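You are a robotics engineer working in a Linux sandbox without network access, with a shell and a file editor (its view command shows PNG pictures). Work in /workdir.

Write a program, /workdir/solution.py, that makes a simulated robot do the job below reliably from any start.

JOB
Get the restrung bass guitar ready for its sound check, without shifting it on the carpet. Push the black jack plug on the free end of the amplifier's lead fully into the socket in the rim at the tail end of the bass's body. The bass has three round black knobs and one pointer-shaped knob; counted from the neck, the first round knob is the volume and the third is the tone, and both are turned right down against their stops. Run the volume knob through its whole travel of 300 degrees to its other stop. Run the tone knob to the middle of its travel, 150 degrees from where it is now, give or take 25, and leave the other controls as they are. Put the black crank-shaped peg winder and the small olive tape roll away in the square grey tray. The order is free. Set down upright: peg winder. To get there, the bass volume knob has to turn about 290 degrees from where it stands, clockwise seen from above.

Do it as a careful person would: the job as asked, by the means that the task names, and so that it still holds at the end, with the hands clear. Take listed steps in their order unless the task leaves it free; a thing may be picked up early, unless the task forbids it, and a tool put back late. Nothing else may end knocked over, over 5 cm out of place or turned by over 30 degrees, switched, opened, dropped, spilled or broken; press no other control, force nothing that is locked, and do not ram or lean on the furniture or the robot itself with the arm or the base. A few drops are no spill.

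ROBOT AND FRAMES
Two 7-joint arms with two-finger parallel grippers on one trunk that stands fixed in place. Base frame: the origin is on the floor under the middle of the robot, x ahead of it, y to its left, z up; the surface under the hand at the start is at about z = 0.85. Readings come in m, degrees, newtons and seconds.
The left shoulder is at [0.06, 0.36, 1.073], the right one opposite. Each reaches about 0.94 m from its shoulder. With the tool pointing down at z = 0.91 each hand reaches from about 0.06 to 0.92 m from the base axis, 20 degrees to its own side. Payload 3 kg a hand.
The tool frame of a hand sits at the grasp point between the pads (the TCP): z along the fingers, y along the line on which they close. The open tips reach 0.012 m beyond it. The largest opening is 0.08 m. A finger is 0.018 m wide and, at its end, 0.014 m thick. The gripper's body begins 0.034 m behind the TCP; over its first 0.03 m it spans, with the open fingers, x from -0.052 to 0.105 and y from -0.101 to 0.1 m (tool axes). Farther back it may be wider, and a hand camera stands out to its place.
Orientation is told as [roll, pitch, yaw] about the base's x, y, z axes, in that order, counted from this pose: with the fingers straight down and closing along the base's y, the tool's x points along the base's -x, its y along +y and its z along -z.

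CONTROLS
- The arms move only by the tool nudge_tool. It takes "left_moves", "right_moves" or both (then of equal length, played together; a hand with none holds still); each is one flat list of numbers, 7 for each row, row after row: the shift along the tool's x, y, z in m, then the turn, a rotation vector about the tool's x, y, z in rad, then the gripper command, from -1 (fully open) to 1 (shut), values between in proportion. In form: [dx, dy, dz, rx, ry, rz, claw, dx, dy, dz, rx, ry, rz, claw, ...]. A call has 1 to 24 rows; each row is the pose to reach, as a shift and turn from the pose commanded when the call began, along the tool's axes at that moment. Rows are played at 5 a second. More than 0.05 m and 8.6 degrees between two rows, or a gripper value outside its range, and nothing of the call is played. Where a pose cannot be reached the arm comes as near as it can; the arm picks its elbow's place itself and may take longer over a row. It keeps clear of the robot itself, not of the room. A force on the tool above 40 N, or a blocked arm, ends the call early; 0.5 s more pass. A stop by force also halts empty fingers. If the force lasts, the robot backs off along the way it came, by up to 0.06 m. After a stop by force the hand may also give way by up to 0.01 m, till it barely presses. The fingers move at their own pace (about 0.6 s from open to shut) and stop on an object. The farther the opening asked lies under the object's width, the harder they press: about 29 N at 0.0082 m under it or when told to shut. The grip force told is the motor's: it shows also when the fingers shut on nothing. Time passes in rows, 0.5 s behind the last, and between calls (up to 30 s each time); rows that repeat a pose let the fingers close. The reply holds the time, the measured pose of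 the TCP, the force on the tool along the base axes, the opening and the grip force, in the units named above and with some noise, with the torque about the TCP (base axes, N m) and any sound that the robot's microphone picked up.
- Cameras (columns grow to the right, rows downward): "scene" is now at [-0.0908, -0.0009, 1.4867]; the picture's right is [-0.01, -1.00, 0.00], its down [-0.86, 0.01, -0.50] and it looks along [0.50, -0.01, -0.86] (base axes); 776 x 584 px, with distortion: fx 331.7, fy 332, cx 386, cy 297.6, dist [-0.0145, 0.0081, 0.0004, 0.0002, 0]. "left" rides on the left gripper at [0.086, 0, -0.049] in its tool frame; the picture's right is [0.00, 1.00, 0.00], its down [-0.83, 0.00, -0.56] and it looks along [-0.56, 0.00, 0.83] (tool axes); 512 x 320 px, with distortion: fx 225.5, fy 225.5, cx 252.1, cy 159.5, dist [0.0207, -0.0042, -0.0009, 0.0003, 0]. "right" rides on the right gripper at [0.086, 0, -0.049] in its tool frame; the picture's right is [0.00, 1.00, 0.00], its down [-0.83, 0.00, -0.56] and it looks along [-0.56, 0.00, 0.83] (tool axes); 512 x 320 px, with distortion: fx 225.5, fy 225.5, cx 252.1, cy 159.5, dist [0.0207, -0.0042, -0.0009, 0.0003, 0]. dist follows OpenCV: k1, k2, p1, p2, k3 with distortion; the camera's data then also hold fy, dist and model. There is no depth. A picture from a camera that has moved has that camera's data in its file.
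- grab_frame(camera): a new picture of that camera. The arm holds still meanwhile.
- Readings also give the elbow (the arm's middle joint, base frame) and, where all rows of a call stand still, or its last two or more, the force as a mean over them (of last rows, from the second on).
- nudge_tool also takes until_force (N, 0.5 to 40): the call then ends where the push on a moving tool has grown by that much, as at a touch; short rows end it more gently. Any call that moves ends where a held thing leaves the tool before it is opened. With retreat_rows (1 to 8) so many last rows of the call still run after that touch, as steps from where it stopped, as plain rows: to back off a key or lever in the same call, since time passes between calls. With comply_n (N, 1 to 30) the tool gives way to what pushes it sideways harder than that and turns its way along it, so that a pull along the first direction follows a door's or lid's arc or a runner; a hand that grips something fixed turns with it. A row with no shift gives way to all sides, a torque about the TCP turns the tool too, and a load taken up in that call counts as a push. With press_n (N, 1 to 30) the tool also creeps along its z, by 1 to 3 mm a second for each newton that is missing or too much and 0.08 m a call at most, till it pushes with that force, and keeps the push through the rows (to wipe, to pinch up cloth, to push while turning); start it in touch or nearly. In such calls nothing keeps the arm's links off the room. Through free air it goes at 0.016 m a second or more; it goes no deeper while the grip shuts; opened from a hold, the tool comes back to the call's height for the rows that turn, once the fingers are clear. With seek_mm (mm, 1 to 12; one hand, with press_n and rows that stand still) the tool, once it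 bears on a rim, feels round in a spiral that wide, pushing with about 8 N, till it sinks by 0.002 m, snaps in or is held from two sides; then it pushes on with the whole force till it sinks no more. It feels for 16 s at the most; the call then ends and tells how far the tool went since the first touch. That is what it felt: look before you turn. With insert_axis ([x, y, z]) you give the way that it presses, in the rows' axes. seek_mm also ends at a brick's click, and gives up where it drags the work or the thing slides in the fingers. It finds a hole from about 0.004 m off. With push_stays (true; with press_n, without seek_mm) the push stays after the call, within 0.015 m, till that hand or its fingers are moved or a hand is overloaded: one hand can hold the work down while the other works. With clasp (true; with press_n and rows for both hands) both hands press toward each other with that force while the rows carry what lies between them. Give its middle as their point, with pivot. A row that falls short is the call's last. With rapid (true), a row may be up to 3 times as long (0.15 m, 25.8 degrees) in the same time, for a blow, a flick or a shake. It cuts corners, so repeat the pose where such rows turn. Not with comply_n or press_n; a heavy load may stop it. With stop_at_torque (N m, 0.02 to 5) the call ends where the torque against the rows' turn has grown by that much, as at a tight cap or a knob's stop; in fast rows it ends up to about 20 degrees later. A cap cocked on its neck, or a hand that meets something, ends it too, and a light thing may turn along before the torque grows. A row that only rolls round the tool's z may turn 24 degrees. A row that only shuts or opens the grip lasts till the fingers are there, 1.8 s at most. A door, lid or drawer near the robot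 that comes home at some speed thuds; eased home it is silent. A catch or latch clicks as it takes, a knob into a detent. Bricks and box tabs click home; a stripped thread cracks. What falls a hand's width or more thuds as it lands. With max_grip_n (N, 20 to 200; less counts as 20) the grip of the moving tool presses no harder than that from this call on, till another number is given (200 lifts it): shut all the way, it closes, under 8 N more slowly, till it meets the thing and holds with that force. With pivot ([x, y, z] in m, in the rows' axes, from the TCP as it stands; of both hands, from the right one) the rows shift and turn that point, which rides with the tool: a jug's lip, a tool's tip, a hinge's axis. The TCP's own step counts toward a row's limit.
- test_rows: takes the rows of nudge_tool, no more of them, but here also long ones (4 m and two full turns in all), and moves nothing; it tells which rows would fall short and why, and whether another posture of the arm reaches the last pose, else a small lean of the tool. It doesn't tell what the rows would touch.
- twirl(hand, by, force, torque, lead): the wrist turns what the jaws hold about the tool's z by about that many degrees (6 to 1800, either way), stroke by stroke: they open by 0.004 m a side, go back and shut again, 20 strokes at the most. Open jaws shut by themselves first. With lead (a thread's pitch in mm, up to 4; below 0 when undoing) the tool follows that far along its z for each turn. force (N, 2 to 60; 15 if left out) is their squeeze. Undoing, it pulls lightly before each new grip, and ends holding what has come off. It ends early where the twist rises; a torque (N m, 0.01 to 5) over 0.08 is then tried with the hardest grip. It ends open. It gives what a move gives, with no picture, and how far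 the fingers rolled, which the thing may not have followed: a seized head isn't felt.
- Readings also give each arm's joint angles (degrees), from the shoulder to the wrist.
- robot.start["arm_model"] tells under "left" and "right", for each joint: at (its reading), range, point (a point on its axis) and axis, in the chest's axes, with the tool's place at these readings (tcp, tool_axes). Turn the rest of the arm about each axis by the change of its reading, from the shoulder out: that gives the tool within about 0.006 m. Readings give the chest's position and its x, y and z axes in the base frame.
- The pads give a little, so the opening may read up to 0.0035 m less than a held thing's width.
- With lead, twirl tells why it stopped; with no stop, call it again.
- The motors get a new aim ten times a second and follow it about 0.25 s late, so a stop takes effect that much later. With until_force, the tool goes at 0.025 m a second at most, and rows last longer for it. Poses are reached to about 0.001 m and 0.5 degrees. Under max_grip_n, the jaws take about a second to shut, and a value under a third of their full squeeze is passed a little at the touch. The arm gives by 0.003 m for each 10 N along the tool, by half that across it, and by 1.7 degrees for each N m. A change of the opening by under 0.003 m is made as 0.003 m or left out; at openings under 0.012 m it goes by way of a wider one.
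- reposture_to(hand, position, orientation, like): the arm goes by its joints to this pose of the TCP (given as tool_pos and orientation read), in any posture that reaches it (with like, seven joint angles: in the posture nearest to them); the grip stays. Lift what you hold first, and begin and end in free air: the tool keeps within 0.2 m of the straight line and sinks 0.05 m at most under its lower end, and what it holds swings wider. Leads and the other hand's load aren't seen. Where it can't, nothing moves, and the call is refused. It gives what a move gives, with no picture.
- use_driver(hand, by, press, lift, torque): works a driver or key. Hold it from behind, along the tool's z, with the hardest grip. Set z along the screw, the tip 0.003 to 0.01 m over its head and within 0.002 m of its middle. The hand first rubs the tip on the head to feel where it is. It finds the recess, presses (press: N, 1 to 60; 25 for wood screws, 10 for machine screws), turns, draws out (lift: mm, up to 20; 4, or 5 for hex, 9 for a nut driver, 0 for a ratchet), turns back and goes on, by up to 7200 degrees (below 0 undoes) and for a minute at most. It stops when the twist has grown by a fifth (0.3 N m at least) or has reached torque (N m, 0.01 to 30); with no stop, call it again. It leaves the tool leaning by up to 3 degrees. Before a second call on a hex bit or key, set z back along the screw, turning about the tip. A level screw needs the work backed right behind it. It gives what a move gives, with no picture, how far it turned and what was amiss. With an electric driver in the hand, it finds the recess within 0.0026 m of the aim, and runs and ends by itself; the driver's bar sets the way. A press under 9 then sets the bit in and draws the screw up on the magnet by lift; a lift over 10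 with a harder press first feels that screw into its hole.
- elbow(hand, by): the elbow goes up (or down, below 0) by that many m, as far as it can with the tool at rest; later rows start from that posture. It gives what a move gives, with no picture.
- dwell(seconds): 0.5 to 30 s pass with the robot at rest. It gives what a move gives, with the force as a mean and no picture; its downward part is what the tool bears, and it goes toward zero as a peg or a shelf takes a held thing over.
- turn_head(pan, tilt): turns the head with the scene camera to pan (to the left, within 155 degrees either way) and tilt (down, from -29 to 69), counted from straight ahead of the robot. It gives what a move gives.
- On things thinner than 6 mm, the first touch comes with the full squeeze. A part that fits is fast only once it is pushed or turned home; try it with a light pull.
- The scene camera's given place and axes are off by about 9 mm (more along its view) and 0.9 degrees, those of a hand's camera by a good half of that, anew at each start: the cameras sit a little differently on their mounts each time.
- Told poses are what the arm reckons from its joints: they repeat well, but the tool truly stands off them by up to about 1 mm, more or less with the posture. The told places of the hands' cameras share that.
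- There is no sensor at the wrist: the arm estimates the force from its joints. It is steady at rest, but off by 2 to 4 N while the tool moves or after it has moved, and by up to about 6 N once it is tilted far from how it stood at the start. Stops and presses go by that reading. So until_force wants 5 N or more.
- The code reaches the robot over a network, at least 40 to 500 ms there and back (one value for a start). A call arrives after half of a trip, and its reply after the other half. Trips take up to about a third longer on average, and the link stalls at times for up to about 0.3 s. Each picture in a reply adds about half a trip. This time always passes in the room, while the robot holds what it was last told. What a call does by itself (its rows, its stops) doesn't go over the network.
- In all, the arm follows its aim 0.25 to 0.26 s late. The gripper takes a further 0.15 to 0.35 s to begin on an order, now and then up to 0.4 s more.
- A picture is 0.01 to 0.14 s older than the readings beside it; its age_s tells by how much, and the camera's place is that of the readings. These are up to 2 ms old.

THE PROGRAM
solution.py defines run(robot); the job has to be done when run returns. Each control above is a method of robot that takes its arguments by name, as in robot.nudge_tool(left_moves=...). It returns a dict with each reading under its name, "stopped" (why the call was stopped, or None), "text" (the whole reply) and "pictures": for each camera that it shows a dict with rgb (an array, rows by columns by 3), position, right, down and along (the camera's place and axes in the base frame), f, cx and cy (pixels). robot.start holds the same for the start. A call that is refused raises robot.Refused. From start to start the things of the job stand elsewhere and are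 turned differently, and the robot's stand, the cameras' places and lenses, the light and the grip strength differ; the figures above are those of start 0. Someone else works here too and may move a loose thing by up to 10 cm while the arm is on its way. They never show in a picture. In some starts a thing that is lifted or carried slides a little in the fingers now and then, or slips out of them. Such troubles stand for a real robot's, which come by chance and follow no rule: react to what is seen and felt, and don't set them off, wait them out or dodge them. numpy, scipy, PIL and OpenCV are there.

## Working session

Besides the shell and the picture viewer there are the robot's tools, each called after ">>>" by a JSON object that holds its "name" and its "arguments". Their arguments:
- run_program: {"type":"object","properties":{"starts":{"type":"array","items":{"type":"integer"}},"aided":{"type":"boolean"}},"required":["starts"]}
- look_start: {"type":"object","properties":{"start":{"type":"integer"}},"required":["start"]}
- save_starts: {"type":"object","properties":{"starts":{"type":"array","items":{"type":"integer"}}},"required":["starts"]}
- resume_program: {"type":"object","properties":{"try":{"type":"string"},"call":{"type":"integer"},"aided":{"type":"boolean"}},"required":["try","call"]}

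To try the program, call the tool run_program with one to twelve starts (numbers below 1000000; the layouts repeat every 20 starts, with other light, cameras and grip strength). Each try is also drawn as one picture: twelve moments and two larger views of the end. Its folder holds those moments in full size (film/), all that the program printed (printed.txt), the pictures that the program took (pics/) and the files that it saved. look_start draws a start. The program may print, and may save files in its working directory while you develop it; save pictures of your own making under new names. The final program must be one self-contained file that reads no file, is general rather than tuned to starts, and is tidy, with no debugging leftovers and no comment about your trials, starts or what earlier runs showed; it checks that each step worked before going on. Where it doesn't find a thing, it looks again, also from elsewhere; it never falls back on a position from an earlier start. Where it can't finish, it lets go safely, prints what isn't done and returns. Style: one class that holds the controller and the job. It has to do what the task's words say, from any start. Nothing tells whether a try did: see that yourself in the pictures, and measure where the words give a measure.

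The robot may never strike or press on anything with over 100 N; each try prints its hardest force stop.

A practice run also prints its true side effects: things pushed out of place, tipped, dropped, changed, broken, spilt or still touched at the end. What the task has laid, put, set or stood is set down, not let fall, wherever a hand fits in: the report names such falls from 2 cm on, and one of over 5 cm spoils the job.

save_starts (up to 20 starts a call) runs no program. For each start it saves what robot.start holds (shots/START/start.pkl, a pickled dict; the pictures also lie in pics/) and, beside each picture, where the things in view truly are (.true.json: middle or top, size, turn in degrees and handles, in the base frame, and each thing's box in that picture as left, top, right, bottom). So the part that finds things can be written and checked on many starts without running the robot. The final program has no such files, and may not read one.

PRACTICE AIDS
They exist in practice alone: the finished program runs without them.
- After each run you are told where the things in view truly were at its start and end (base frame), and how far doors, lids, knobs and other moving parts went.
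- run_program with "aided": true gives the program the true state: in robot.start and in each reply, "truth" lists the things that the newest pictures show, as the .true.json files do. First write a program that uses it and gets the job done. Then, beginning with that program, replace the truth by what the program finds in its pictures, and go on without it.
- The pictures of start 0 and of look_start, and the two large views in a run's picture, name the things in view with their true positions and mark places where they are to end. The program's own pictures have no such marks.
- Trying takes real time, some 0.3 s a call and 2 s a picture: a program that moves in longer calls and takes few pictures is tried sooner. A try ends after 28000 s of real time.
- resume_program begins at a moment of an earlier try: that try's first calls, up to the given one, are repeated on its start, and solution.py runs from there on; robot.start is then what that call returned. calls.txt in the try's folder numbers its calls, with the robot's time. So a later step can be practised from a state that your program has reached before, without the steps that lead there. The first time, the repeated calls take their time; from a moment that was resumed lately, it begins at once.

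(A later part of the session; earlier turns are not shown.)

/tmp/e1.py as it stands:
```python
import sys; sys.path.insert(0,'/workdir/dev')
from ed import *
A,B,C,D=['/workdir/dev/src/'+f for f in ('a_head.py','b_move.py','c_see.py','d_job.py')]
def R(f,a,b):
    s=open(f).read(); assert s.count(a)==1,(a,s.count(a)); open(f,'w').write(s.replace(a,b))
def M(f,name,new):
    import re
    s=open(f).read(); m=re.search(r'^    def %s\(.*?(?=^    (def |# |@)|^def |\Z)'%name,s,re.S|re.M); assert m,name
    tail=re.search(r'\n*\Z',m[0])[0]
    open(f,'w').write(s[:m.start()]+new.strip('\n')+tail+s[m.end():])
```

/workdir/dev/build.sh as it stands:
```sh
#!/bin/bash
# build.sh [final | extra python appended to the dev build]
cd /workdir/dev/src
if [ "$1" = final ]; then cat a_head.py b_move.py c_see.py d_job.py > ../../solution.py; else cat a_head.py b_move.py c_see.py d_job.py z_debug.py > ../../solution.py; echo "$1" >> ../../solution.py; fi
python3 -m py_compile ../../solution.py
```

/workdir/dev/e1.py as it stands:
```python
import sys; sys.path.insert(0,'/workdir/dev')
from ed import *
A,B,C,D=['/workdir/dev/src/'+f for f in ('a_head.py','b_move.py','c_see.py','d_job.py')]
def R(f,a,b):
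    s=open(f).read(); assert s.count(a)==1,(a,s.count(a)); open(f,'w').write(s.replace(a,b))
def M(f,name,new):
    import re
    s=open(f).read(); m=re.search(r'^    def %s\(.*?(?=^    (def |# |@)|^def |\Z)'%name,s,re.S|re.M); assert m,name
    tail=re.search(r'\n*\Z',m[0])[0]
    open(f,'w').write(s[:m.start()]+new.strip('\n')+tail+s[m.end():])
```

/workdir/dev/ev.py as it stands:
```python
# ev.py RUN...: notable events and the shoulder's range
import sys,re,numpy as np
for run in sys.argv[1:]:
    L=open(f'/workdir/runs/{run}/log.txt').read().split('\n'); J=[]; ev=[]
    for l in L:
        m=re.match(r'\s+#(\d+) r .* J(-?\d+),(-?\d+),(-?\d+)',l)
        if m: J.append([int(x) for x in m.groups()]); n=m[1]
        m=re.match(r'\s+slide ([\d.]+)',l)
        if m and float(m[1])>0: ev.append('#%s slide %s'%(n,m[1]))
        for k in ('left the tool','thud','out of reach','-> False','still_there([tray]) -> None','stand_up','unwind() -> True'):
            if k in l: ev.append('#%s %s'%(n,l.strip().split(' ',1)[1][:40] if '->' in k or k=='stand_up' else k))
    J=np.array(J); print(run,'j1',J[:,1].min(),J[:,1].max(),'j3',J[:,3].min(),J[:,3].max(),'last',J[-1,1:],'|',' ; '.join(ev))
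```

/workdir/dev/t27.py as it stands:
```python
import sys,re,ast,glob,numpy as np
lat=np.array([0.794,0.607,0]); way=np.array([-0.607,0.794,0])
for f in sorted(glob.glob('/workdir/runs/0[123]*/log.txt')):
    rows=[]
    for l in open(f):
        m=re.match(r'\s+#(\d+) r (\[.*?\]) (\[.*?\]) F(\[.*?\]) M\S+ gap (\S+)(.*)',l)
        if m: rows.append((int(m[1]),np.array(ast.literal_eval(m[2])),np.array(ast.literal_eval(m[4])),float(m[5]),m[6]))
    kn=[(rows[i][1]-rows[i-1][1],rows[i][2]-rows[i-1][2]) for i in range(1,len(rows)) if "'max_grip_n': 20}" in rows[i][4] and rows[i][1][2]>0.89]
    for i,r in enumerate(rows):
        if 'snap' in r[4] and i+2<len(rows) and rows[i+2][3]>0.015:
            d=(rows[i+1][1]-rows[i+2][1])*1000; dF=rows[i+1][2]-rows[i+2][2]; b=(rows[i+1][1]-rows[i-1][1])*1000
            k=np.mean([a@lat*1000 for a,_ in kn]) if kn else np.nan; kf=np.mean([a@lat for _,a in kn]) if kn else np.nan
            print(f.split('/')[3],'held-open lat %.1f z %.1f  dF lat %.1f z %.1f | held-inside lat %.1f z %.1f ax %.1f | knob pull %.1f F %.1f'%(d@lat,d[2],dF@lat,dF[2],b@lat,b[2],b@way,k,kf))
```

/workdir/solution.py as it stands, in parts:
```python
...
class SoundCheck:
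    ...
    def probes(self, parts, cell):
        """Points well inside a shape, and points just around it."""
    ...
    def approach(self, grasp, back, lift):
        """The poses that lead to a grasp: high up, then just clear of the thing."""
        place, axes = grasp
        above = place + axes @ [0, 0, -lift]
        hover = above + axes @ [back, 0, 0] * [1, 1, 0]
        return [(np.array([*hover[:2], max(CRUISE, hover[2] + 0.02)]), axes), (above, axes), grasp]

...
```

>>> {"name": "run_program", "arguments": {"starts": [120,121,122,123,124,125,126,127,128,129]}}

```text
start 120: the program ran to its end; ended at 252 s after 133 calls; force stops 0; side effects: none; picture: runs/040_start120/film.png
truly, at the start (base frame, m): black jack plug middle [0.583, -0.4, 0.856], turned -90.0 degrees; bass guitar middle [0.567, 0.244, 0.911], turned 38.0 degrees; bass volume knob middle [0.675, -0.102, 0.904], turned to 0.0 degrees (shut 0.0, open 300.0); bass tone knob middle [0.684, -0.187, 0.898], turned to 0.0 degrees (shut 0.0, open 300.0); peg winder middle [0.498, -0.457, 0.887], turned -111.0 degrees; grey tray top [0.38, -0.478, 0.854], turned -26.0 degrees; olive masking tape roll middle [0.561, -0.729, 0.859], turned 15.0 degrees; grey tray middle [0.38, -0.478, 0.862], turned -26.0 degrees
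truly, at the end (base frame, m): black jack plug middle [0.73, -0.257, 0.868], turned 38.0 degrees; bass guitar middle [0.566, 0.244, 0.911], turned 38.0 degrees; bass volume knob middle [0.674, -0.101, 0.904], turned to 299.4 degrees (shut 0.0, open 300.0); bass tone knob middle [0.684, -0.187, 0.898], turned to 150.3 degrees (shut 0.0, open 300.0); peg winder middle [0.382, -0.454, 0.891], turned -26.0 degrees; grey tray top [0.38, -0.478, 0.854], turned -26.0 degrees; olive masking tape roll middle [0.374, -0.494, 0.863], turned 64.0 degrees; filter pointer knob middle [0.667, -0.225, 0.894], turned to 135.0 degrees (shut 0.0, open 150.0); bass boost knob middle [0.684, -0.144, 0.901], turned to 20.0 degrees (shut 0.0, open 300.0); instrument lead middle [0.717, -0.405, 0.887]; contact cleaner can middle [0.929, -0.114, 0.907], turned -70.0 degrees; silver jack plug middle [0.808, -0.576, 1.053], turned -90.0 degrees; purple guitar pick middle [0.943, 0.007, 1.007], turned -90.0 degrees; copper desoldering braid middle [0.843, -0.029, 0.853]; black guitar pick middle [0.949, 0.025, 1.006], turned 110.0 degrees; green guitar pick middle [0.93, 0.034, 1.006], turned -70.0 degrees
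truly, parts that move: bass volume knob turns from 0 (shut) to 300 (open) degrees: 0 at the start, 0 to 299.4 on the way, 299.4 at the end; bass tone knob turns from 0 (shut) to 300 (open) degrees: 0 at the start, 0 to 150.4 on the way, 150.3 at the end; amplifier volume knob turns from 0 (shut) to 300 (open) degrees: 0 at the start, 0 to 0 on the way, 0 at the end; amplifier power switch turns from -22 (shut) to 22 (open) degrees: -22 at the start, -22 to -22 on the way, -22 at the end; filter pointer knob turns from 0 (shut) to 150 (open) degrees: 135 at the start, 135 to 135 on the way, 135 at the end; bass boost knob turns from 0 (shut) to 300 (open) degrees: 20 at the start, 20 to 20 on the way, 20 at the end; pickup selector switch turns from -22 (shut) to 22 (open) degrees: 0 at the start, 0 to 0 on the way, 0 at the end; preamp switch turns from -22 (shut) to 22 (open) degrees: 22 at the start, 22 to 22 on the way, 22 at the end

start 121: the program ran to its end; ended at 251 s after 133 calls; force stops 0; side effects: none; picture: runs/040_start121/film.png
truly, at the start (base frame, m): black jack plug middle [0.583, -0.35, 0.856], turned -90.0 degrees; bass guitar middle [0.567, 0.294, 0.911], turned 38.0 degrees; bass volume knob middle [0.675, -0.052, 0.904], turned to 0.0 degrees (shut 0.0, open 300.0); bass tone knob middle [0.684, -0.137, 0.898], turned to 0.0 degrees (shut 0.0, open 300.0); peg winder middle [0.512, -0.539, 0.887], turned 160.0 degrees; grey tray top [0.361, -0.426, 0.854], turned -16.0 degrees; olive masking tape roll middle [0.609, -0.44, 0.859], turned 68.0 degrees; pickup selector switch middle [0.508, 0.182, 0.927], turned to 0.0 degrees (shut -22.0, open 22.0); bass boost knob middle [0.684, -0.095, 0.901], turned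 to 20.0 degrees (shut 0.0, open 300.0); silver jack plug middle [0.808, -0.526, 1.053], turned -90.0 degrees; filter pointer knob middle [0.668, -0.176, 0.894], turned to 135.0 degrees (shut 0.0, open 150.0); amplifier volume knob middle [0.82, -0.572, 1.053], turned to 0.0 degrees (shut 0.0, open 300.0); green guitar pick middle [0.93, 0.084, 1.006], turned -70.0 degrees; yoghurt cup middle [0.791, 0.149, 0.877], turned -15.0 degrees; purple guitar pick middle [0.943, 0.057, 1.007], turned -90.0 degrees
truly, at the end (base frame, m): black jack plug middle [0.73, -0.207, 0.868], turned 38.0 degrees; bass guitar middle [0.566, 0.294, 0.911], turned 38.0 degrees; bass volume knob middle [0.675, -0.051, 0.904], turned to 300.0 degrees (shut 0.0, open 300.0); bass tone knob middle [0.684, -0.137, 0.898], turned to 150.1 degrees (shut 0.0, open 300.0); peg winder middle [0.369, -0.454, 0.891], turned 164.0 degrees; grey tray top [0.361, -0.426, 0.854], turned -16.0 degrees; olive masking tape roll middle [0.366, -0.409, 0.863], turned 113.0 degrees; filter pointer knob middle [0.668, -0.175, 0.894], turned to 135.0 degrees (shut 0.0, open 150.0); bass boost knob middle [0.684, -0.094, 0.901], turned to 20.0 degrees (shut 0.0, open 300.0); contact cleaner spray button middle [0.929, -0.064, 0.974], slid to -0.0 (shut 0.0, open 0.003); instrument lead middle [0.718, -0.355, 0.887]; contact cleaner can middle [0.929, -0.064, 0.907], turned -70.0 degrees; silver jack plug middle [0.808, -0.526, 1.053], turned -90.0 degrees; purple guitar pick middle [0.943, 0.057, 1.007], turned -90.0 degrees; copper desoldering braid middle [0.843, 0.021, 0.853]; green guitar pick middle [0.93, 0.084, 1.006], turned -70.0 degrees
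truly, parts that move: bass volume knob turns from 0 (shut) to 300 (open) degrees: 0 at the start, 0 to 300 on the way, 300 at the end; bass tone knob turns from 0 (shut) to 300 (open) degrees: 0 at the start, 0 to 150.1 on the way, 150.1 at the end; pickup selector switch turns from -22 (shut) to 22 (open) degrees: 0 at the start, 0 to 0 on the way, 0 at the end; bass boost knob turns from 0 (shut) to 300 (open) degrees: 20 at the start, 20 to 20 on the way, 20 at the end; filter pointer knob turns from 0 (shut) to 150 (open) degrees: 135 at the start, 135 to 135 on the way, 135 at the end; amplifier volume knob turns from 0 (shut) to 300 (open) degrees: 0 at the start, 0 to 0 on the way, 0 at the end; amplifier power switch turns from -22 (shut) to 22 (open) degrees: -22 at the start, -22 to -22 on the way, -22 at the end; contact cleaner spray button slides from 0 (shut) to 3 (open) mm: -0 at the start, -0 to -0 on the way, -0 at the end

start 122: the program ran to its end; ended at 238 s after 133 calls; force stops 0; side effects: none; picture: runs/040_start122/film.png
truly, at the start (base frame, m): black jack plug middle [0.633, -0.4, 0.856], turned -90.0 degrees; bass guitar middle [0.616, 0.244, 0.911], turned 38.0 degrees; bass volume knob middle [0.725, -0.101, 0.904], turned to 0.0 degrees (shut 0.0, open 300.0); bass tone knob middle [0.734, -0.187, 0.898], turned to 0.0 degrees (shut 0.0, open 300.0); peg winder middle [0.516, -0.648, 0.887], turned -163.0 degrees; grey tray top [0.485, -0.537, 0.854], turned 38.0 degrees; olive masking tape roll middle [0.401, -0.727, 0.859], turned 46.0 degrees
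truly, at the end (base frame, m): black jack plug middle [0.78, -0.257, 0.868], turned 38.0 degrees; bass guitar middle [0.616, 0.244, 0.911], turned 38.0 degrees; bass volume knob middle [0.724, -0.101, 0.904], turned to 299.9 degrees (shut 0.0, open 300.0); bass tone knob middle [0.734, -0.187, 0.898], turned to 151.1 degrees (shut 0.0, open 300.0); peg winder middle [0.494, -0.552, 0.891], turned -143.0 degrees; grey tray top [0.485, -0.537, 0.854], turned 37.0 degrees; olive masking tape roll middle [0.474, -0.522, 0.863], turned -7.0 degrees; filter pointer knob middle [0.717, -0.225, 0.894], turned to 135.0 degrees (shut 0.0, open 150.0); bass boost knob middle [0.734, -0.144, 0.901], turned to 20.0 degrees (shut 0.0, open 300.0); instrument lead middle [0.768, -0.405, 0.887]; contact cleaner can middle [0.979, -0.114, 0.907], turned -70.0 degrees; silver jack plug middle [0.858, -0.576, 1.053], turned -90.0 degrees; purple guitar pick middle [0.993, 0.008, 1.007], turned -90.0 degrees; copper desoldering braid middle [0.893, -0.029, 0.853]; green guitar pick middle [0.98, 0.034, 1.006], turned -70.0 degrees; black guitar pick middle [0.999, 0.026, 1.006], turned 110.0 degrees
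truly, parts that move: bass volume knob turns from 0 (shut) to 300 (open) degrees: 0 at the start, 0 to 300 on the way, 299.9 at the end; bass tone knob turns from 0 (shut) to 300 (open) degrees: 0 at the start, 0 to 151.1 on the way, 151.1 at the end; pickup selector switch turns from -22 (shut) to 22 (open) degrees: 0 at the start, 0 to 0 on the way, 0 at the end; amplifier volume knob turns from 0 (shut) to 300 (open) degrees: 0 at the start, 0 to 0 on the way, 0 at the end; filter pointer knob turns from 0 (shut) to 150 (open) degrees: 135 at the start, 135 to 135 on the way, 135 at the end; bass boost knob turns from 0 (shut) to 300 (open) degrees: 20 at the start, 20 to 20 on the way, 20 at the end; preamp switch turns from -22 (shut) to 22 (open) degrees: 22 at the start, 22 to 22 on the way, 22 at the end

start 123: the program ran to its end; ended at 228 s after 133 calls; force stops 0; side effects: none; picture: runs/040_start123/film.png
truly, at the start (base frame, m): black jack plug middle [0.583, -0.35, 0.856], turned -90.0 degrees; bass guitar middle [0.566, 0.294, 0.911], turned 38.0 degrees; bass volume knob middle [0.675, -0.051, 0.904], turned to 0.0 degrees (shut 0.0, open 300.0); bass tone knob middle [0.684, -0.137, 0.898], turned to 0.0 degrees (shut 0.0, open 300.0); peg winder middle [0.458, -0.418, 0.887], turned 8.0 degrees; grey tray top [0.388, -0.522, 0.854], turned -80.0 degrees; olive masking tape roll middle [0.59, -0.652, 0.859], turned 79.0 degrees; pickup selector switch middle [0.508, 0.182, 0.927], turned to 0.0 degrees (shut -22.0, open 22.0); bass boost knob middle [0.684, -0.094, 0.901], turned to 20.0 degrees (shut 0.0, open 300.0); filter pointer knob middle [0.668, -0.175, 0.894], turned to 135.0 degrees (shut 0.0, open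 150.0)
truly, at the end (base frame, m): black jack plug middle [0.73, -0.207, 0.868], turned 38.0 degrees; bass guitar middle [0.566, 0.294, 0.911], turned 38.0 degrees; bass volume knob middle [0.674, -0.051, 0.904], turned to 300.0 degrees (shut 0.0, open 300.0); bass tone knob middle [0.684, -0.137, 0.898], turned to 150.3 degrees (shut 0.0, open 300.0); peg winder middle [0.404, -0.503, 0.891], turned -50.0 degrees; grey tray top [0.388, -0.522, 0.854], turned -80.0 degrees; olive masking tape roll middle [0.369, -0.525, 0.863], turned 74.0 degrees; filter pointer knob middle [0.668, -0.175, 0.894], turned to 135.0 degrees (shut 0.0, open 150.0); bass boost knob middle [0.684, -0.094, 0.901], turned to 20.0 degrees (shut 0.0, open 300.0); contact cleaner spray button middle [0.929, -0.064, 0.974], slid to -0.0 (shut 0.0, open 0.003); instrument lead middle [0.718, -0.355, 0.887]; contact cleaner can middle [0.929, -0.064, 0.907], turned -70.0 degrees; silver jack plug middle [0.808, -0.526, 1.053], turned -90.0 degrees; purple guitar pick middle [0.943, 0.058, 1.007], turned -90.0 degrees; copper desoldering braid middle [0.843, 0.021, 0.853]; black guitar pick middle [0.949, 0.076, 1.006], turned 110.0 degrees
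truly, parts that move: bass volume knob turns from 0 (shut) to 300 (open) degrees: 0 at the start, 0 to 300 on the way, 300 at the end; bass tone knob turns from 0 (shut) to 300 (open) degrees: 0 at the start, 0 to 150.4 on the way, 150.3 at the end; pickup selector switch turns from -22 (shut) to 22 (open) degrees: 0 at the start, 0 to 0 on the way, 0 at the end; bass boost knob turns from 0 (shut) to 300 (open) degrees: 20 at the start, 20 to 20 on the way, 20 at the end; filter pointer knob turns from 0 (shut) to 150 (open) degrees: 135 at the start, 135 to 135 on the way, 135 at the end; amplifier power switch turns from -22 (shut) to 22 (open) degrees: -22 at the start, -22 to -22 on the way, -22 at the end; amplifier volume knob turns from 0 (shut) to 300 (open) degrees: 0 at the start, 0 to 0 on the way, 0 at the end; contact cleaner spray button slides from 0 (shut) to 3 (open) mm: -0 at the start, -0 to -0 on the way, -0 at the end

start 124: the program ran to its end; ended at 221 s after 133 calls; force stops 0; side effects: none; picture: runs/040_start124/film.png
truly, at the start (base frame, m): black jack plug middle [0.633, -0.4, 0.856], turned -90.0 degrees; bass guitar middle [0.617, 0.244, 0.911], turned 38.0 degrees; bass volume knob middle [0.725, -0.102, 0.904], turned to 0.0 degrees (shut 0.0, open 300.0); bass tone knob middle [0.734, -0.187, 0.898], turned to 0.0 degrees (shut 0.0, open 300.0); peg winder middle [0.408, -0.469, 0.887], turned -141.0 degrees; grey tray top [0.466, -0.603, 0.854], turned 130.0 degrees; olive masking tape roll middle [0.451, -0.77, 0.859], turned -168.0 degrees; pickup selector switch middle [0.558, 0.132, 0.927], turned to 0.0 degrees (shut -22.0, open 22.0); bass boost knob middle [0.734, -0.145, 0.901],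 turned to 20.0 degrees (shut 0.0, open 300.0); filter pointer knob middle [0.718, -0.226, 0.894], turned to 135.0 degrees (shut 0.0, open 150.0)
truly, at the end (base frame, m): black jack plug middle [0.779, -0.257, 0.868], turned 38.0 degrees; bass guitar middle [0.616, 0.245, 0.911], turned 38.0 degrees; bass volume knob middle [0.724, -0.101, 0.904], turned to 298.9 degrees (shut 0.0, open 300.0); bass tone knob middle [0.733, -0.187, 0.898], turned to 151.2 degrees (shut 0.0, open 300.0); peg winder middle [0.482, -0.593, 0.891], turned -53.0 degrees; grey tray top [0.466, -0.603, 0.854], turned 130.0 degrees; olive masking tape roll middle [0.452, -0.615, 0.863], turned -129.0 degrees; filter pointer knob middle [0.717, -0.225, 0.894], turned to 135.0 degrees (shut 0.0, open 150.0); bass boost knob middle [0.734, -0.144, 0.901], turned to 20.0 degrees (shut 0.0, open 300.0); instrument lead middle [0.767, -0.405, 0.887]; contact cleaner can middle [0.979, -0.114, 0.907], turned -70.0 degrees; purple guitar pick middle [0.993, 0.007, 1.007], turned -90.0 degrees; copper desoldering braid middle [0.893, -0.029, 0.853]; black guitar pick middle [0.999, 0.025, 1.006], turned 110.0 degrees; green guitar pick middle [0.98, 0.034, 1.006], turned -70.0 degrees; desoldering wick spool middle [0.974, -0.047, 0.867], turned 40.0 degrees
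truly, parts that move: bass volume knob turns from 0 (shut) to 300 (open) degrees: 0 at the start, 0 to 298.9 on the way, 298.9 at the end; bass tone knob turns from 0 (shut) to 300 (open) degrees: 0 at the start, 0 to 151.2 on the way, 151.2 at the end; pickup selector switch turns from -22 (shut) to 22 (open) degrees: 0 at the start, 0 to 0 on the way, 0 at the end; bass boost knob turns from 0 (shut) to 300 (open) degrees: 20 at the start, 20 to 20 on the way, 20 at the end; filter pointer knob turns from 0 (shut) to 150 (open) degrees: 135 at the start, 135 to 135 on the way, 135 at the end; amplifier volume knob turns from 0 (shut) to 300 (open) degrees: 0 at the start, 0 to 0 on the way, 0 at the end; preamp switch turns from -22 (shut) to 22 (open) degrees: 22 at the start, 22 to 22 on the way, 22 at the end

start 125: the program ran to its end; ended at 312 s after 153 calls; force stops 0; side effects: none; picture: runs/040_start125/film.png
truly, at the start (base frame, m): black jack plug middle [0.633, -0.35, 0.856], turned -90.0 degrees; bass guitar middle [0.617, 0.294, 0.911], turned 38.0 degrees; bass volume knob middle [0.725, -0.052, 0.904], turned to 0.0 degrees (shut 0.0, open 300.0); bass tone knob middle [0.734, -0.137, 0.898], turned to 0.0 degrees (shut 0.0, open 300.0); peg winder middle [0.42, -0.411, 0.887], turned -122.0 degrees; grey tray top [0.583, -0.695, 0.854], turned -89.0 degrees; olive masking tape roll middle [0.483, -0.668, 0.859], turned 93.0 degrees; pickup selector switch middle [0.558, 0.182, 0.927], turned to 0.0 degrees (shut -22.0, open 22.0); pot nut spanner middle [0.63, -0.525, 0.851], turned -88.0 degrees; instrument lead middle [0.704, -0.369, 0.886]; orange guitar pick middle [0.678, -0.515, 0.851], turned -122.0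 degrees
truly, at the end (base frame, m): black jack plug middle [0.78, -0.207, 0.868], turned 38.0 degrees; bass guitar middle [0.617, 0.294, 0.911], turned 38.0 degrees; bass volume knob middle [0.725, -0.051, 0.904], turned to 299.6 degrees (shut 0.0, open 300.0); bass tone knob middle [0.734, -0.137, 0.898], turned to 150.4 degrees (shut 0.0, open 300.0); peg winder middle [0.608, -0.702, 0.891], turned -90.0 degrees; filter pointer knob middle [0.717, -0.175, 0.894], turned to 135.0 degrees (shut 0.0, open 150.0); bass boost knob middle [0.734, -0.094, 0.901], turned to 20.0 degrees (shut 0.0, open 300.0); instrument lead middle [0.767, -0.355, 0.887]; contact cleaner can middle [0.979, -0.064, 0.907], turned -70.0 degrees; silver jack plug middle [0.858, -0.526, 1.053], turned -90.0 degrees; purple guitar pick middle [0.993, 0.057, 1.007], turned -90.0 degrees; copper desoldering braid middle [0.893, 0.021, 0.853]; green guitar pick middle [0.98, 0.084, 1.006], turned -70.0 degrees; black guitar pick middle [0.999, 0.075, 1.006], turned 110.0 degrees; desoldering wick spool middle [0.974, 0.003, 0.867], turned 40.0 degrees; solder spool middle [0.886, 0.108, 0.874], turned -10.0 degrees
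truly, parts that move: bass volume knob turns from 0 (shut) to 300 (open) degrees: 0 at the start, 0 to 300 on the way, 299.6 at the end; bass tone knob turns from 0 (shut) to 300 (open) degrees: 0 at the start, 0 to 150.5 on the way, 150.4 at the end; pickup selector switch turns from -22 (shut) to 22 (open) degrees: 0 at the start, 0 to 0 on the way, 0 at the end; amplifier volume knob turns from 0 (shut) to 300 (open) degrees: 0 at the start, 0 to 0 on the way, 0 at the end; filter pointer knob turns from 0 (shut) to 150 (open) degrees: 135 at the start, 135 to 135 on the way, 135 at the end; bass boost knob turns from 0 (shut) to 300 (open) degrees: 20 at the start, 20 to 20 on the way, 20 at the end; preamp switch turns from -22 (shut) to 22 (open) degrees: 22 at the start, 22 to 22 on the way, 22 at the end

start 126: the program ran to its end; ended at 312 s after 143 calls; force stops 0; side effects: none; picture: runs/040_start126/film.png
truly, at the start (base frame, m): black jack plug middle [0.633, -0.4, 0.856], turned -90.0 degrees; bass guitar middle [0.617, 0.244, 0.911], turned 38.0 degrees; bass volume knob middle [0.725, -0.102, 0.904], turned to 0.0 degrees (shut 0.0, open 300.0); bass tone knob middle [0.734, -0.187, 0.898], turned to 0.0 degrees (shut 0.0, open 300.0); peg winder middle [0.5, -0.444, 0.887], turned 60.0 degrees; grey tray top [0.404, -0.719, 0.854], turned -150.0 degrees; olive masking tape roll middle [0.66, -0.655, 0.859], turned 83.0 degrees; pickup selector switch middle [0.558, 0.132, 0.927], turned to 0.0 degrees (shut -22.0, open 22.0); bass boost knob middle [0.734, -0.145, 0.901], turned to 20.0 degrees (shut 0.0, open 300.0); filter pointer knob middle [0.718, -0.226, 0.894], turned to 135.0 degrees (shut 0.0, open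 150.0)
truly, at the end (base frame, m): black jack plug middle [0.78, -0.257, 0.868], turned 38.0 degrees; bass guitar middle [0.616, 0.244, 0.911], turned 38.0 degrees; bass volume knob middle [0.724, -0.101, 0.904], turned to 300.0 degrees (shut 0.0, open 300.0); bass tone knob middle [0.734, -0.187, 0.898], turned to 150.2 degrees (shut 0.0, open 300.0); olive masking tape roll middle [0.394, -0.702, 0.863], turned 11.0 degrees; filter pointer knob middle [0.717, -0.225, 0.894], turned to 135.0 degrees (shut 0.0, open 150.0); bass boost knob middle [0.734, -0.144, 0.901], turned to 20.0 degrees (shut 0.0, open 300.0); contact cleaner spray button middle [0.979, -0.114, 0.974], slid to -0.0 (shut 0.0, open 0.003); instrument lead middle [0.768, -0.405, 0.887]; contact cleaner can middle [0.979, -0.114, 0.907], turned -70.0 degrees; purple guitar pick middle [0.993, 0.007, 1.007], turned -90.0 degrees; copper desoldering braid middle [0.893, -0.029, 0.853]; black guitar pick middle [0.999, 0.025, 1.006], turned 110.0 degrees; green guitar pick middle [0.98, 0.034, 1.006], turned -70.0 degrees; desoldering wick spool middle [0.974, -0.047, 0.867], turned 40.0 degrees; solder spool middle [0.886, 0.058, 0.874], turned -10.0 degrees
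truly, parts that move: bass volume knob turns from 0 (shut) to 300 (open) degrees: 0 at the start, 0 to 300 on the way, 300 at the end; bass tone knob turns from 0 (shut) to 300 (open) degrees: 0 at the start, 0 to 150.2 on the way, 150.2 at the end; pickup selector switch turns from -22 (shut) to 22 (open) degrees: 0 at the start, 0 to 0 on the way, 0 at the end; bass boost knob turns from 0 (shut) to 300 (open) degrees: 20 at the start, 20 to 20 on the way, 20 at the end; filter pointer knob turns from 0 (shut) to 150 (open) degrees: 135 at the start, 135 to 135 on the way, 135 at the end; amplifier volume knob turns from 0 (shut) to 300 (open) degrees: 0 at the start, 0 to 0 on the way, 0 at the end; contact cleaner spray button slides from 0 (shut) to 3 (open) mm: -0 at the start, -0 to -0 on the way, -0 at the end; preamp switch turns from -22 (shut) to 22 (open) degrees: 22 at the start, 22 to 22 on the way, 22 at the end

start 127: the program ran to its end; ended at 252 s after 133 calls; force stops 0; side effects: none; picture: runs/040_start127/film.png
truly, at the start (base frame, m): black jack plug middle [0.633, -0.4, 0.856], turned -90.0 degrees; bass guitar middle [0.616, 0.244, 0.911], turned 38.0 degrees; bass volume knob middle [0.725, -0.101, 0.904], turned to 0.0 degrees (shut 0.0, open 300.0); bass tone knob middle [0.734, -0.187, 0.898], turned to 0.0 degrees (shut 0.0, open 300.0); peg winder middle [0.527, -0.46, 0.887], turned -123.0 degrees; grey tray top [0.5, -0.775, 0.854], turned -170.0 degrees; olive masking tape roll middle [0.786, -0.748, 0.859], turned 141.0 degrees; pickup selector switch middle [0.558, 0.132, 0.927], turned to 0.0 degrees (shut -22.0, open 22.0); bass boost knob middle [0.734, -0.144, 0.901], turned to 20.0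 degrees (shut 0.0, open 300.0); filter pointer knob middle [0.718, -0.225, 0.894], turned to 135.0 degrees (shut 0.0, open 150.0)
truly, at the end (base frame, m): black jack plug middle [0.779, -0.257, 0.868], turned 38.0 degrees; bass guitar middle [0.616, 0.245, 0.911], turned 38.0 degrees; bass volume knob middle [0.724, -0.101, 0.904], turned to 300.0 degrees (shut 0.0, open 300.0); bass tone knob middle [0.733, -0.187, 0.898], turned to 150.6 degrees (shut 0.0, open 300.0); peg winder middle [0.475, -0.783, 0.891], turned -95.0 degrees; filter pointer knob middle [0.717, -0.225, 0.894], turned to 135.0 degrees (shut 0.0, open 150.0); bass boost knob middle [0.734, -0.144, 0.901], turned to 20.0 degrees (shut 0.0, open 300.0); contact cleaner spray button middle [0.979, -0.114, 0.974], slid to -0.0 (shut 0.0, open 0.003); instrument lead middle [0.768, -0.405, 0.887]; contact cleaner can middle [0.979, -0.114, 0.907], turned -70.0 degrees; silver jack plug middle [0.858, -0.576, 1.053], turned -90.0 degrees; purple guitar pick middle [0.993, 0.008, 1.007], turned -90.0 degrees; copper desoldering braid middle [0.893, -0.029, 0.853]; green guitar pick middle [0.98, 0.034, 1.006], turned -70.0 degrees; black guitar pick middle [0.999, 0.026, 1.006], turned 110.0 degrees; desoldering wick spool middle [0.974, -0.046, 0.867], turned 40.0 degrees
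truly, parts that move: bass volume knob turns from 0 (shut) to 300 (open) degrees: 0 at the start, 0 to 300 on the way, 300 at the end; bass tone knob turns from 0 (shut) to 300 (open) degrees: 0 at the start, 0 to 150.7 on the way, 150.6 at the end; pickup selector switch turns from -22 (shut) to 22 (open) degrees: 0 at the start, 0 to 0 on the way, 0 at the end; bass boost knob turns from 0 (shut) to 300 (open) degrees: 20 at the start, 20 to 20 on the way, 20 at the end; filter pointer knob turns from 0 (shut) to 150 (open) degrees: 135 at the start, 135 to 135 on the way, 135 at the end; amplifier volume knob turns from 0 (shut) to 300 (open) degrees: 0 at the start, 0 to 0 on the way, 0 at the end; contact cleaner spray button slides from 0 (shut) to 3 (open) mm: -0 at the start, -0 to -0 on the way, -0 at the end; preamp switch turns from -22 (shut) to 22 (open) degrees: 22 at the start, 22 to 22 on the way, 22 at the end

start 128: the program ran to its end; ended at 239 s after 133 calls; force stops 0; side effects: none; picture: runs/040_start128/film.png
truly, at the start (base frame, m): black jack plug middle [0.583, -0.4, 0.856], turned -90.0 degrees; bass guitar middle [0.567, 0.244, 0.911], turned 38.0 degrees; bass volume knob middle [0.675, -0.102, 0.904], turned to 0.0 degrees (shut 0.0, open 300.0); bass tone knob middle [0.684, -0.187, 0.898], turned to 0.0 degrees (shut 0.0, open 300.0); peg winder middle [0.662, -0.442, 0.887], turned 68.0 degrees; grey tray top [0.455, -0.724, 0.854], turned -27.0 degrees; olive masking tape roll middle [0.54, -0.62, 0.859], turned 107.0 degrees
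truly, at the end (base frame, m): black jack plug middle [0.73, -0.257, 0.868], turned 38.0 degrees; bass guitar middle [0.567, 0.244, 0.911], turned 38.0 degrees; bass volume knob middle [0.675, -0.101, 0.904], turned to 299.4 degrees (shut 0.0, open 300.0); bass tone knob middle [0.684, -0.187, 0.898], turned to 150.4 degrees (shut 0.0, open 300.0); peg winder middle [0.474, -0.715, 0.891], turned 121.0 degrees; grey tray top [0.455, -0.724, 0.854], turned -27.0 degrees; olive masking tape roll middle [0.448, -0.74, 0.863], turned 155.0 degrees; filter pointer knob middle [0.667, -0.226, 0.894], turned to 135.0 degrees (shut 0.0, open 150.0); bass boost knob middle [0.684, -0.144, 0.901], turned to 20.0 degrees (shut 0.0, open 300.0); instrument lead middle [0.719, -0.406, 0.887]; contact cleaner can middle [0.929, -0.114, 0.907], turned -70.0 degrees; silver jack plug middle [0.808, -0.576, 1.053], turned -90.0 degrees; purple guitar pick middle [0.943, 0.007, 1.007], turned -90.0 degrees; copper desoldering braid middle [0.843, -0.029, 0.853]; black guitar pick middle [0.949, 0.025, 1.006], turned 110.0 degrees; green guitar pick middle [0.93, 0.034, 1.006], turned -70.0 degrees
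truly, parts that move: bass volume knob turns from 0 (shut) to 300 (open) degrees: 0 at the start, 0 to 299.4 on the way, 299.4 at the end; bass tone knob turns from 0 (shut) to 300 (open) degrees: 0 at the start, 0 to 150.4 on the way, 150.4 at the end; amplifier volume knob turns from 0 (shut) to 300 (open) degrees: 0 at the start, 0 to 0 on the way, 0 at the end; amplifier power switch turns from -22 (shut) to 22 (open) degrees: -22 at the start, -22 to -22 on the way, -22 at the end; filter pointer knob turns from 0 (shut) to 150 (open) degrees: 135 at the start, 135 to 135 on the way, 135 at the end; bass boost knob turns from 0 (shut) to 300 (open) degrees: 20 at the start, 20 to 20 on the way, 20 at the end; pickup selector switch turns from -22 (shut) to 22 (open) degrees: 0 at the start, 0 to 0 on the way, 0 at the end; preamp switch turns from -22 (shut) to 22 (open) degrees: 22 at the start, 22 to 22 on the way, 22 at the end

start 129: the program ran to its end; ended at 255 s after 133 calls; force stops 0; side effects: none; picture: runs/040_start129/film.png
truly, at the start (base frame, m): black jack plug middle [0.633, -0.4, 0.856], turned -90.0 degrees; bass guitar middle [0.617, 0.244, 0.911], turned 38.0 degrees; bass volume knob middle [0.725, -0.102, 0.904], turned to 0.0 degrees (shut 0.0, open 300.0); bass tone knob middle [0.734, -0.187, 0.898], turned to 0.0 degrees (shut 0.0, open 300.0); peg winder middle [0.697, -0.486, 0.887], turned 5.0 degrees; grey tray top [0.403, -0.74, 0.854], turned 148.0 degrees; olive masking tape roll middle [0.477, -0.469, 0.859], turned 154.0 degrees
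truly, at the end (base frame, m): black jack plug middle [0.779, -0.257, 0.868], turned 38.0 degrees; bass guitar middle [0.616, 0.245, 0.911], turned 38.0 degrees; bass volume knob middle [0.724, -0.101, 0.904], turned to 300.0 degrees (shut 0.0, open 300.0); bass tone knob middle [0.733, -0.187, 0.898], turned to 151.0 degrees (shut 0.0, open 300.0); peg winder middle [0.398, -0.755, 0.891], turned -32.0 degrees; olive masking tape roll middle [0.412, -0.724, 0.863], turned -179.0 degrees; filter pointer knob middle [0.716, -0.225, 0.894], turned to 135.0 degrees (shut 0.0, open 150.0); bass boost knob middle [0.733, -0.144, 0.901], turned to 20.0 degrees (shut 0.0, open 300.0); instrument lead middle [0.767, -0.405, 0.887]; contact cleaner can middle [0.979, -0.114, 0.907], turned -70.0 degrees; silver jack plug middle [0.858, -0.576, 1.053], turned -90.0 degrees; purple guitar pick middle [0.993, 0.007, 1.007], turned -90.0 degrees; copper desoldering braid middle [0.893, -0.029, 0.853]; black guitar pick middle [0.999, 0.025, 1.006], turned 110.0 degrees; green guitar pick middle [0.98, 0.034, 1.006], turned -70.0 degrees; desoldering wick spool middle [0.974, -0.047, 0.867], turned 40.0 degrees
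truly, parts that move: bass volume knob turns from 0 (shut) to 300 (open) degrees: 0 at the start, 0 to 300 on the way, 300 at the end; bass tone knob turns from 0 (shut) to 300 (open) degrees: 0 at the start, 0 to 151 on the way, 151 at the end; amplifier volume knob turns from 0 (shut) to 300 (open) degrees: 0 at the start, 0 to 0 on the way, 0 at the end; filter pointer knob turns from 0 (shut) to 150 (open) degrees: 135 at the start, 135 to 135 on the way, 135 at the end; bass boost knob turns from 0 (shut) to 300 (open) degrees: 20 at the start, 20 to 20 on the way, 20 at the end; pickup selector switch turns from -22 (shut) to 22 (open) degrees: 0 at the start, 0 to 0 on the way, 0 at the end; preamp switch turns from -22 (shut) to 22 (open) degrees: 22 at the start, 22 to 22 on the way, 22 at the end
```

```bash
cd /workdir/dev; R=$(ls ../runs | grep -E "_start12[0-9]$" | tr '\n' ' '); python3 ev.py $R | cut -c1-400; python3 t27.py | tail -10; cat ../runs/*_start12?/printed.txt
```

```text
040_start120 j1 -59 4 j3 -19 69 last [-33  47  69] | 
040_start121 j1 -62 7 j3 -22 71 last [-28  51  71] | 
040_start122 j1 -19 32 j3 -32 25 last [-5 44 25] | 
040_start123 j1 -16 33 j3 -43 42 last [-15  36  42] | 
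040_start124 j1 -14 23 j3 -37 32 last [-7 46 32] | 
040_start125 j1 -17 36 j3 -39 25 last [ 0 45 25] | 
040_start126 j1 -23 23 j3 -38 32 last [-8 45 32] | #17 take([tape]) -> False
040_start127 j1 -30 19 j3 -30 35 last [-8 47 35] | 
040_start128 j1 -30 11 j3 -18 54 last [-27  39  54] | 
040_start129 j1 -29 16 j3 -26 40 last [-11  48  40] | 
033_start103 held-open lat 0.1 z -0.1  dF lat 4.9 z -1.3 | held-inside lat 0.6 z 0.2 ax 2.7 | knob pull nan F nan
033_start44 held-open lat -1.3 z -0.7  dF lat -3.2 z -0.8 | held-inside lat -1.5 z -0.4 ax 3.9 | knob pull nan F nan
033_start45 held-open lat 0.8 z 0.0  dF lat 1.5 z -1.9 | held-inside lat 0.2 z 0.2 ax 2.9 | knob pull nan F nan
033_start49 held-open lat -0.1 z -0.1  dF lat -1.1 z -3.9 | held-inside lat -1.1 z -0.4 ax 7.5 | knob pull nan F nan
033_start79 held-open lat 0.0 z -0.1  dF lat -0.1 z -1.1 | held-inside lat -0.3 z -0.3 ax 3.0 | knob pull nan F nan
035_start103 held-open lat -0.4 z -1.1  dF lat 2.0 z -3.5 | held-inside lat -0.1 z 0.1 ax 3.2 | knob pull -0.1 F 0.1
035_start44 held-open lat -0.2 z 0.1  dF lat 0.9 z -1.8 | held-inside lat -0.1 z -0.1 ax 4.5 | knob pull -0.4 F -0.5
035_start45 held-open lat -0.1 z 1.2  dF lat -0.1 z 1.0 | held-inside lat -0.3 z 0.6 ax 4.2 | knob pull -0.4 F -0.8
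035_start56 held-open lat 0.3 z 2.2  dF lat 2.1 z 1.0 | held-inside lat 0.6 z 1.5 ax 8.7 | knob pull -0.2 F -1.8
038_start138 held-open lat -0.1 z -0.1  dF lat 1.3 z -4.6 | held-inside lat -0.7 z -0.8 ax 5.3 | knob pull -0.2 F -0.8
```

```bash
cd /workdir/dev; sed -i 's/0\[123\]\*/0[1-9]*/' t27.py; python3 t27.py | tail -10 | cut -c1-140; grep -E "stop_at_torque|turn_knob|read_knobs|take\(|insert|push_home|lay_" ../runs/040_start125/log.txt | sed -E 's/r \[[^]]*\] //; s/Thing\(\[[^]]*\]//g' | cut -c1-170; cat > endtray.py <<'E'
import sys,glob,cv2,numpy as np
ims=[]
for run in sys.argv[1:]:
    L=[l for l in open(f'/workdir/runs/{run}/calls.txt')]; pat=''.join('P' if 'grab' in l else '.' for l in L)
    k=pat.index('.'*25); n=pat[:k].count('P')-2
    f=sorted(glob.glob(f'/workdir/runs/{run}/pics/*_right.png'))[n]
    im=cv2.imread(f)[20:260,110:400]; im=np.clip(255*(im/255)**0.7,0,255).astype(np.uint8); cv2.putText(im,run[-3:],(4,16),0,0.55,(0,0,255),2); ims.append(im)
while len(ims)%5 and len(ims)>5: ims.append(np.zeros_like(ims[0]))
cv2.imwrite('/tmp/m.png',np.vstack([np.hstack(ims[i:i+5]) for i in range(0,len(ims),5)]))
E
python3 endtray.py 040_start125 040_start126 040_start127 035_start45
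```

```text
040_start120 held-open lat 0.0 z 0.1  dF lat -1.4 z 1.6 | held-inside lat -0.4 z 1.4 ax 9.1 | knob pull -0.2 F -1.0
040_start121 held-open lat -0.2 z -0.2  dF lat 0.9 z -0.6 | held-inside lat -0.4 z 0.8 ax 8.2 | knob pull 0.1 F -0.2
040_start122 held-open lat 0.0 z 0.1  dF lat 1.2 z 0.5 | held-inside lat 0.3 z 1.2 ax 7.0 | knob pull 0.4 F -0.3
040_start123 held-open lat 0.1 z 1.1  dF lat 0.9 z 0.6 | held-inside lat 0.1 z 0.4 ax 4.6 | knob pull 0.3 F 0.6
040_start124 held-open lat -0.3 z -1.2  dF lat 1.4 z -3.6 | held-inside lat -0.0 z -0.8 ax 6.4 | knob pull -0.3 F -1.8
040_start125 held-open lat -0.1 z -0.1  dF lat -0.7 z -3.2 | held-inside lat -0.3 z -1.2 ax 5.4 | knob pull -0.1 F -0.1
040_start126 held-open lat 0.0 z 0.1  dF lat -0.5 z -3.4 | held-inside lat -0.4 z -0.1 ax 4.4 | knob pull -0.1 F -0.1
040_start127 held-open lat 0.0 z -1.1  dF lat 1.2 z -3.3 | held-inside lat -0.4 z -0.1 ax 4.1 | knob pull 0.1 F 0.6
040_start128 held-open lat -0.3 z -0.7  dF lat 1.3 z -2.5 | held-inside lat -0.3 z -0.2 ax 4.7 | knob pull 0.1 F -0.3
040_start129 held-open lat 0.4 z 0.1  dF lat 2.1 z -1.8 | held-inside lat -0.3 z 0.1 ax 5.5 | knob pull -0.2 F -0.4
   39.4 take([tape]) -> True
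   69.2 take([winder]) -> True
  104.4 read_knobs() -> {volume: 0 q0.82 c260 line 328), boost: 0 q0.85 c244 line 310), tone: 0 q0.78 c239 line 328)}
  127.2 turn_knob([ 0 q0.78 c239 line 328)]) -> None
   #89 [-2.3, -3.8, 122.2] F[0.7, 1.4, 0.1] M0.07 gap 0.0258 J19,41,6 {'stop_at_torque': 0.25} stopped in row 13 (right hand): the torque grew by the amount asked; the co
  177.4 turn_knob([ 0 q0.82 c260 line 328)]) -> None
  191.8 read_knobs() -> {volume: 0 q0.81 c264 line 32), boost: 0 q0.87 c246 line 310), tone: 0 q0.78 c240 line 180)}
   #102 [-3.4, -3.0, 140.2] F[0.8, 0.9, 0.9] M0.11 gap 0.0241 J16,41,10 {'stop_at_torque': 0.25} stopped in row 2 (right hand): the torque grew by the amount asked; the c
   #105 [-3.5, -3.0, 140.2] F[-0.3, 1.6, 0.0] M-0.02 gap 0.0241 J16,41,10 {'stop_at_torque': 0.25} stopped in row 2 (right hand): the torque grew by the amount asked; the
   #108 [-3.5, -2.9, 139.6] F[0.4, 1.5, -0.3] M-0.03 gap 0.0241 J16,41,10 {'stop_at_torque': 0.25} stopped in row 3 (right hand): the torque grew by the amount asked; the
  213.8 turn_knob([ 0 q0.81 c264 line 32)]) -> None
  230.5 read_knobs() -> {volume: 0 q0.79 c267 line 30), boost: 0 q0.86 c249 line 310), tone: 0 q0.76 c242 line 180)}
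  268.1 take([plug]) -> True
  276.0 insert() -> True
   #140 [-0.5, -2.9, 127.0] F[21.4, -12.5, -6.3] M0.11 gap 0.0112 J-1,47,17 {'press_n': 24, 'insert_axis': [-1, 0, 0]} heard: snap
   #141 [-0.2, -3.4, 127.7] F[2.0, -2.2, -3.2] M0.14 gap 0.0112 J-1,48,17 {'press_n': 2, 'insert_axis': [-1, 0, 0]} 
  295.1 push_home() -> True
```

View /tmp/m.png

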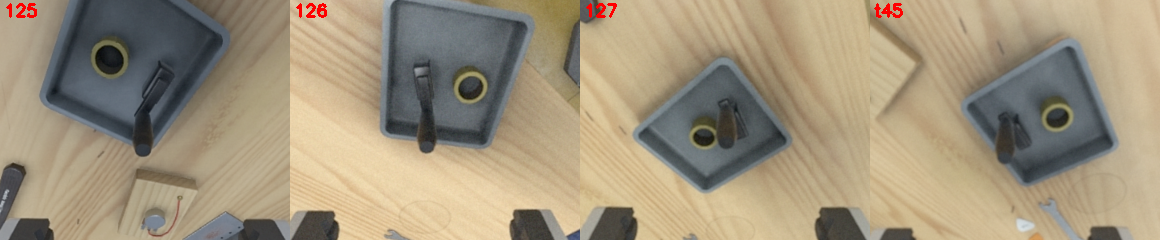

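```bash
cd /workdir/dev; cat > /tmp/p.py <<'E'
from e1 import *
R(C,"    def probes(self, parts, cell):","    @staticmethod\n    def probes(parts, cell):")
R(D,"    def approach(self, grasp, back, lift):","    @staticmethod\n    def approach(grasp, back, lift):")
E
PYTHONPATH=. python3 /tmp/p.py; ./build.sh final; awk 'length>120{print FILENAME": "FNR}' ../solution.py; grep -nE "open\(|LOG|truth|start [0-9]|TODO|debug" ../solution.py; grep -c "^class " ../solution.py; grep -n "print(" ../solution.py; tail -c 200 ../solution.py; cp ../solution.py final_041.py; cp -r src src_041
```

```text
1
1171:                print(f"Not done: {what}: {trouble}")
 trouble:
                print(f"Not done: {what}: {trouble}")
                with suppress(self.robot.Refused):
                    self.clear_hands()


def run(robot):
    SoundCheck(robot).run()
```

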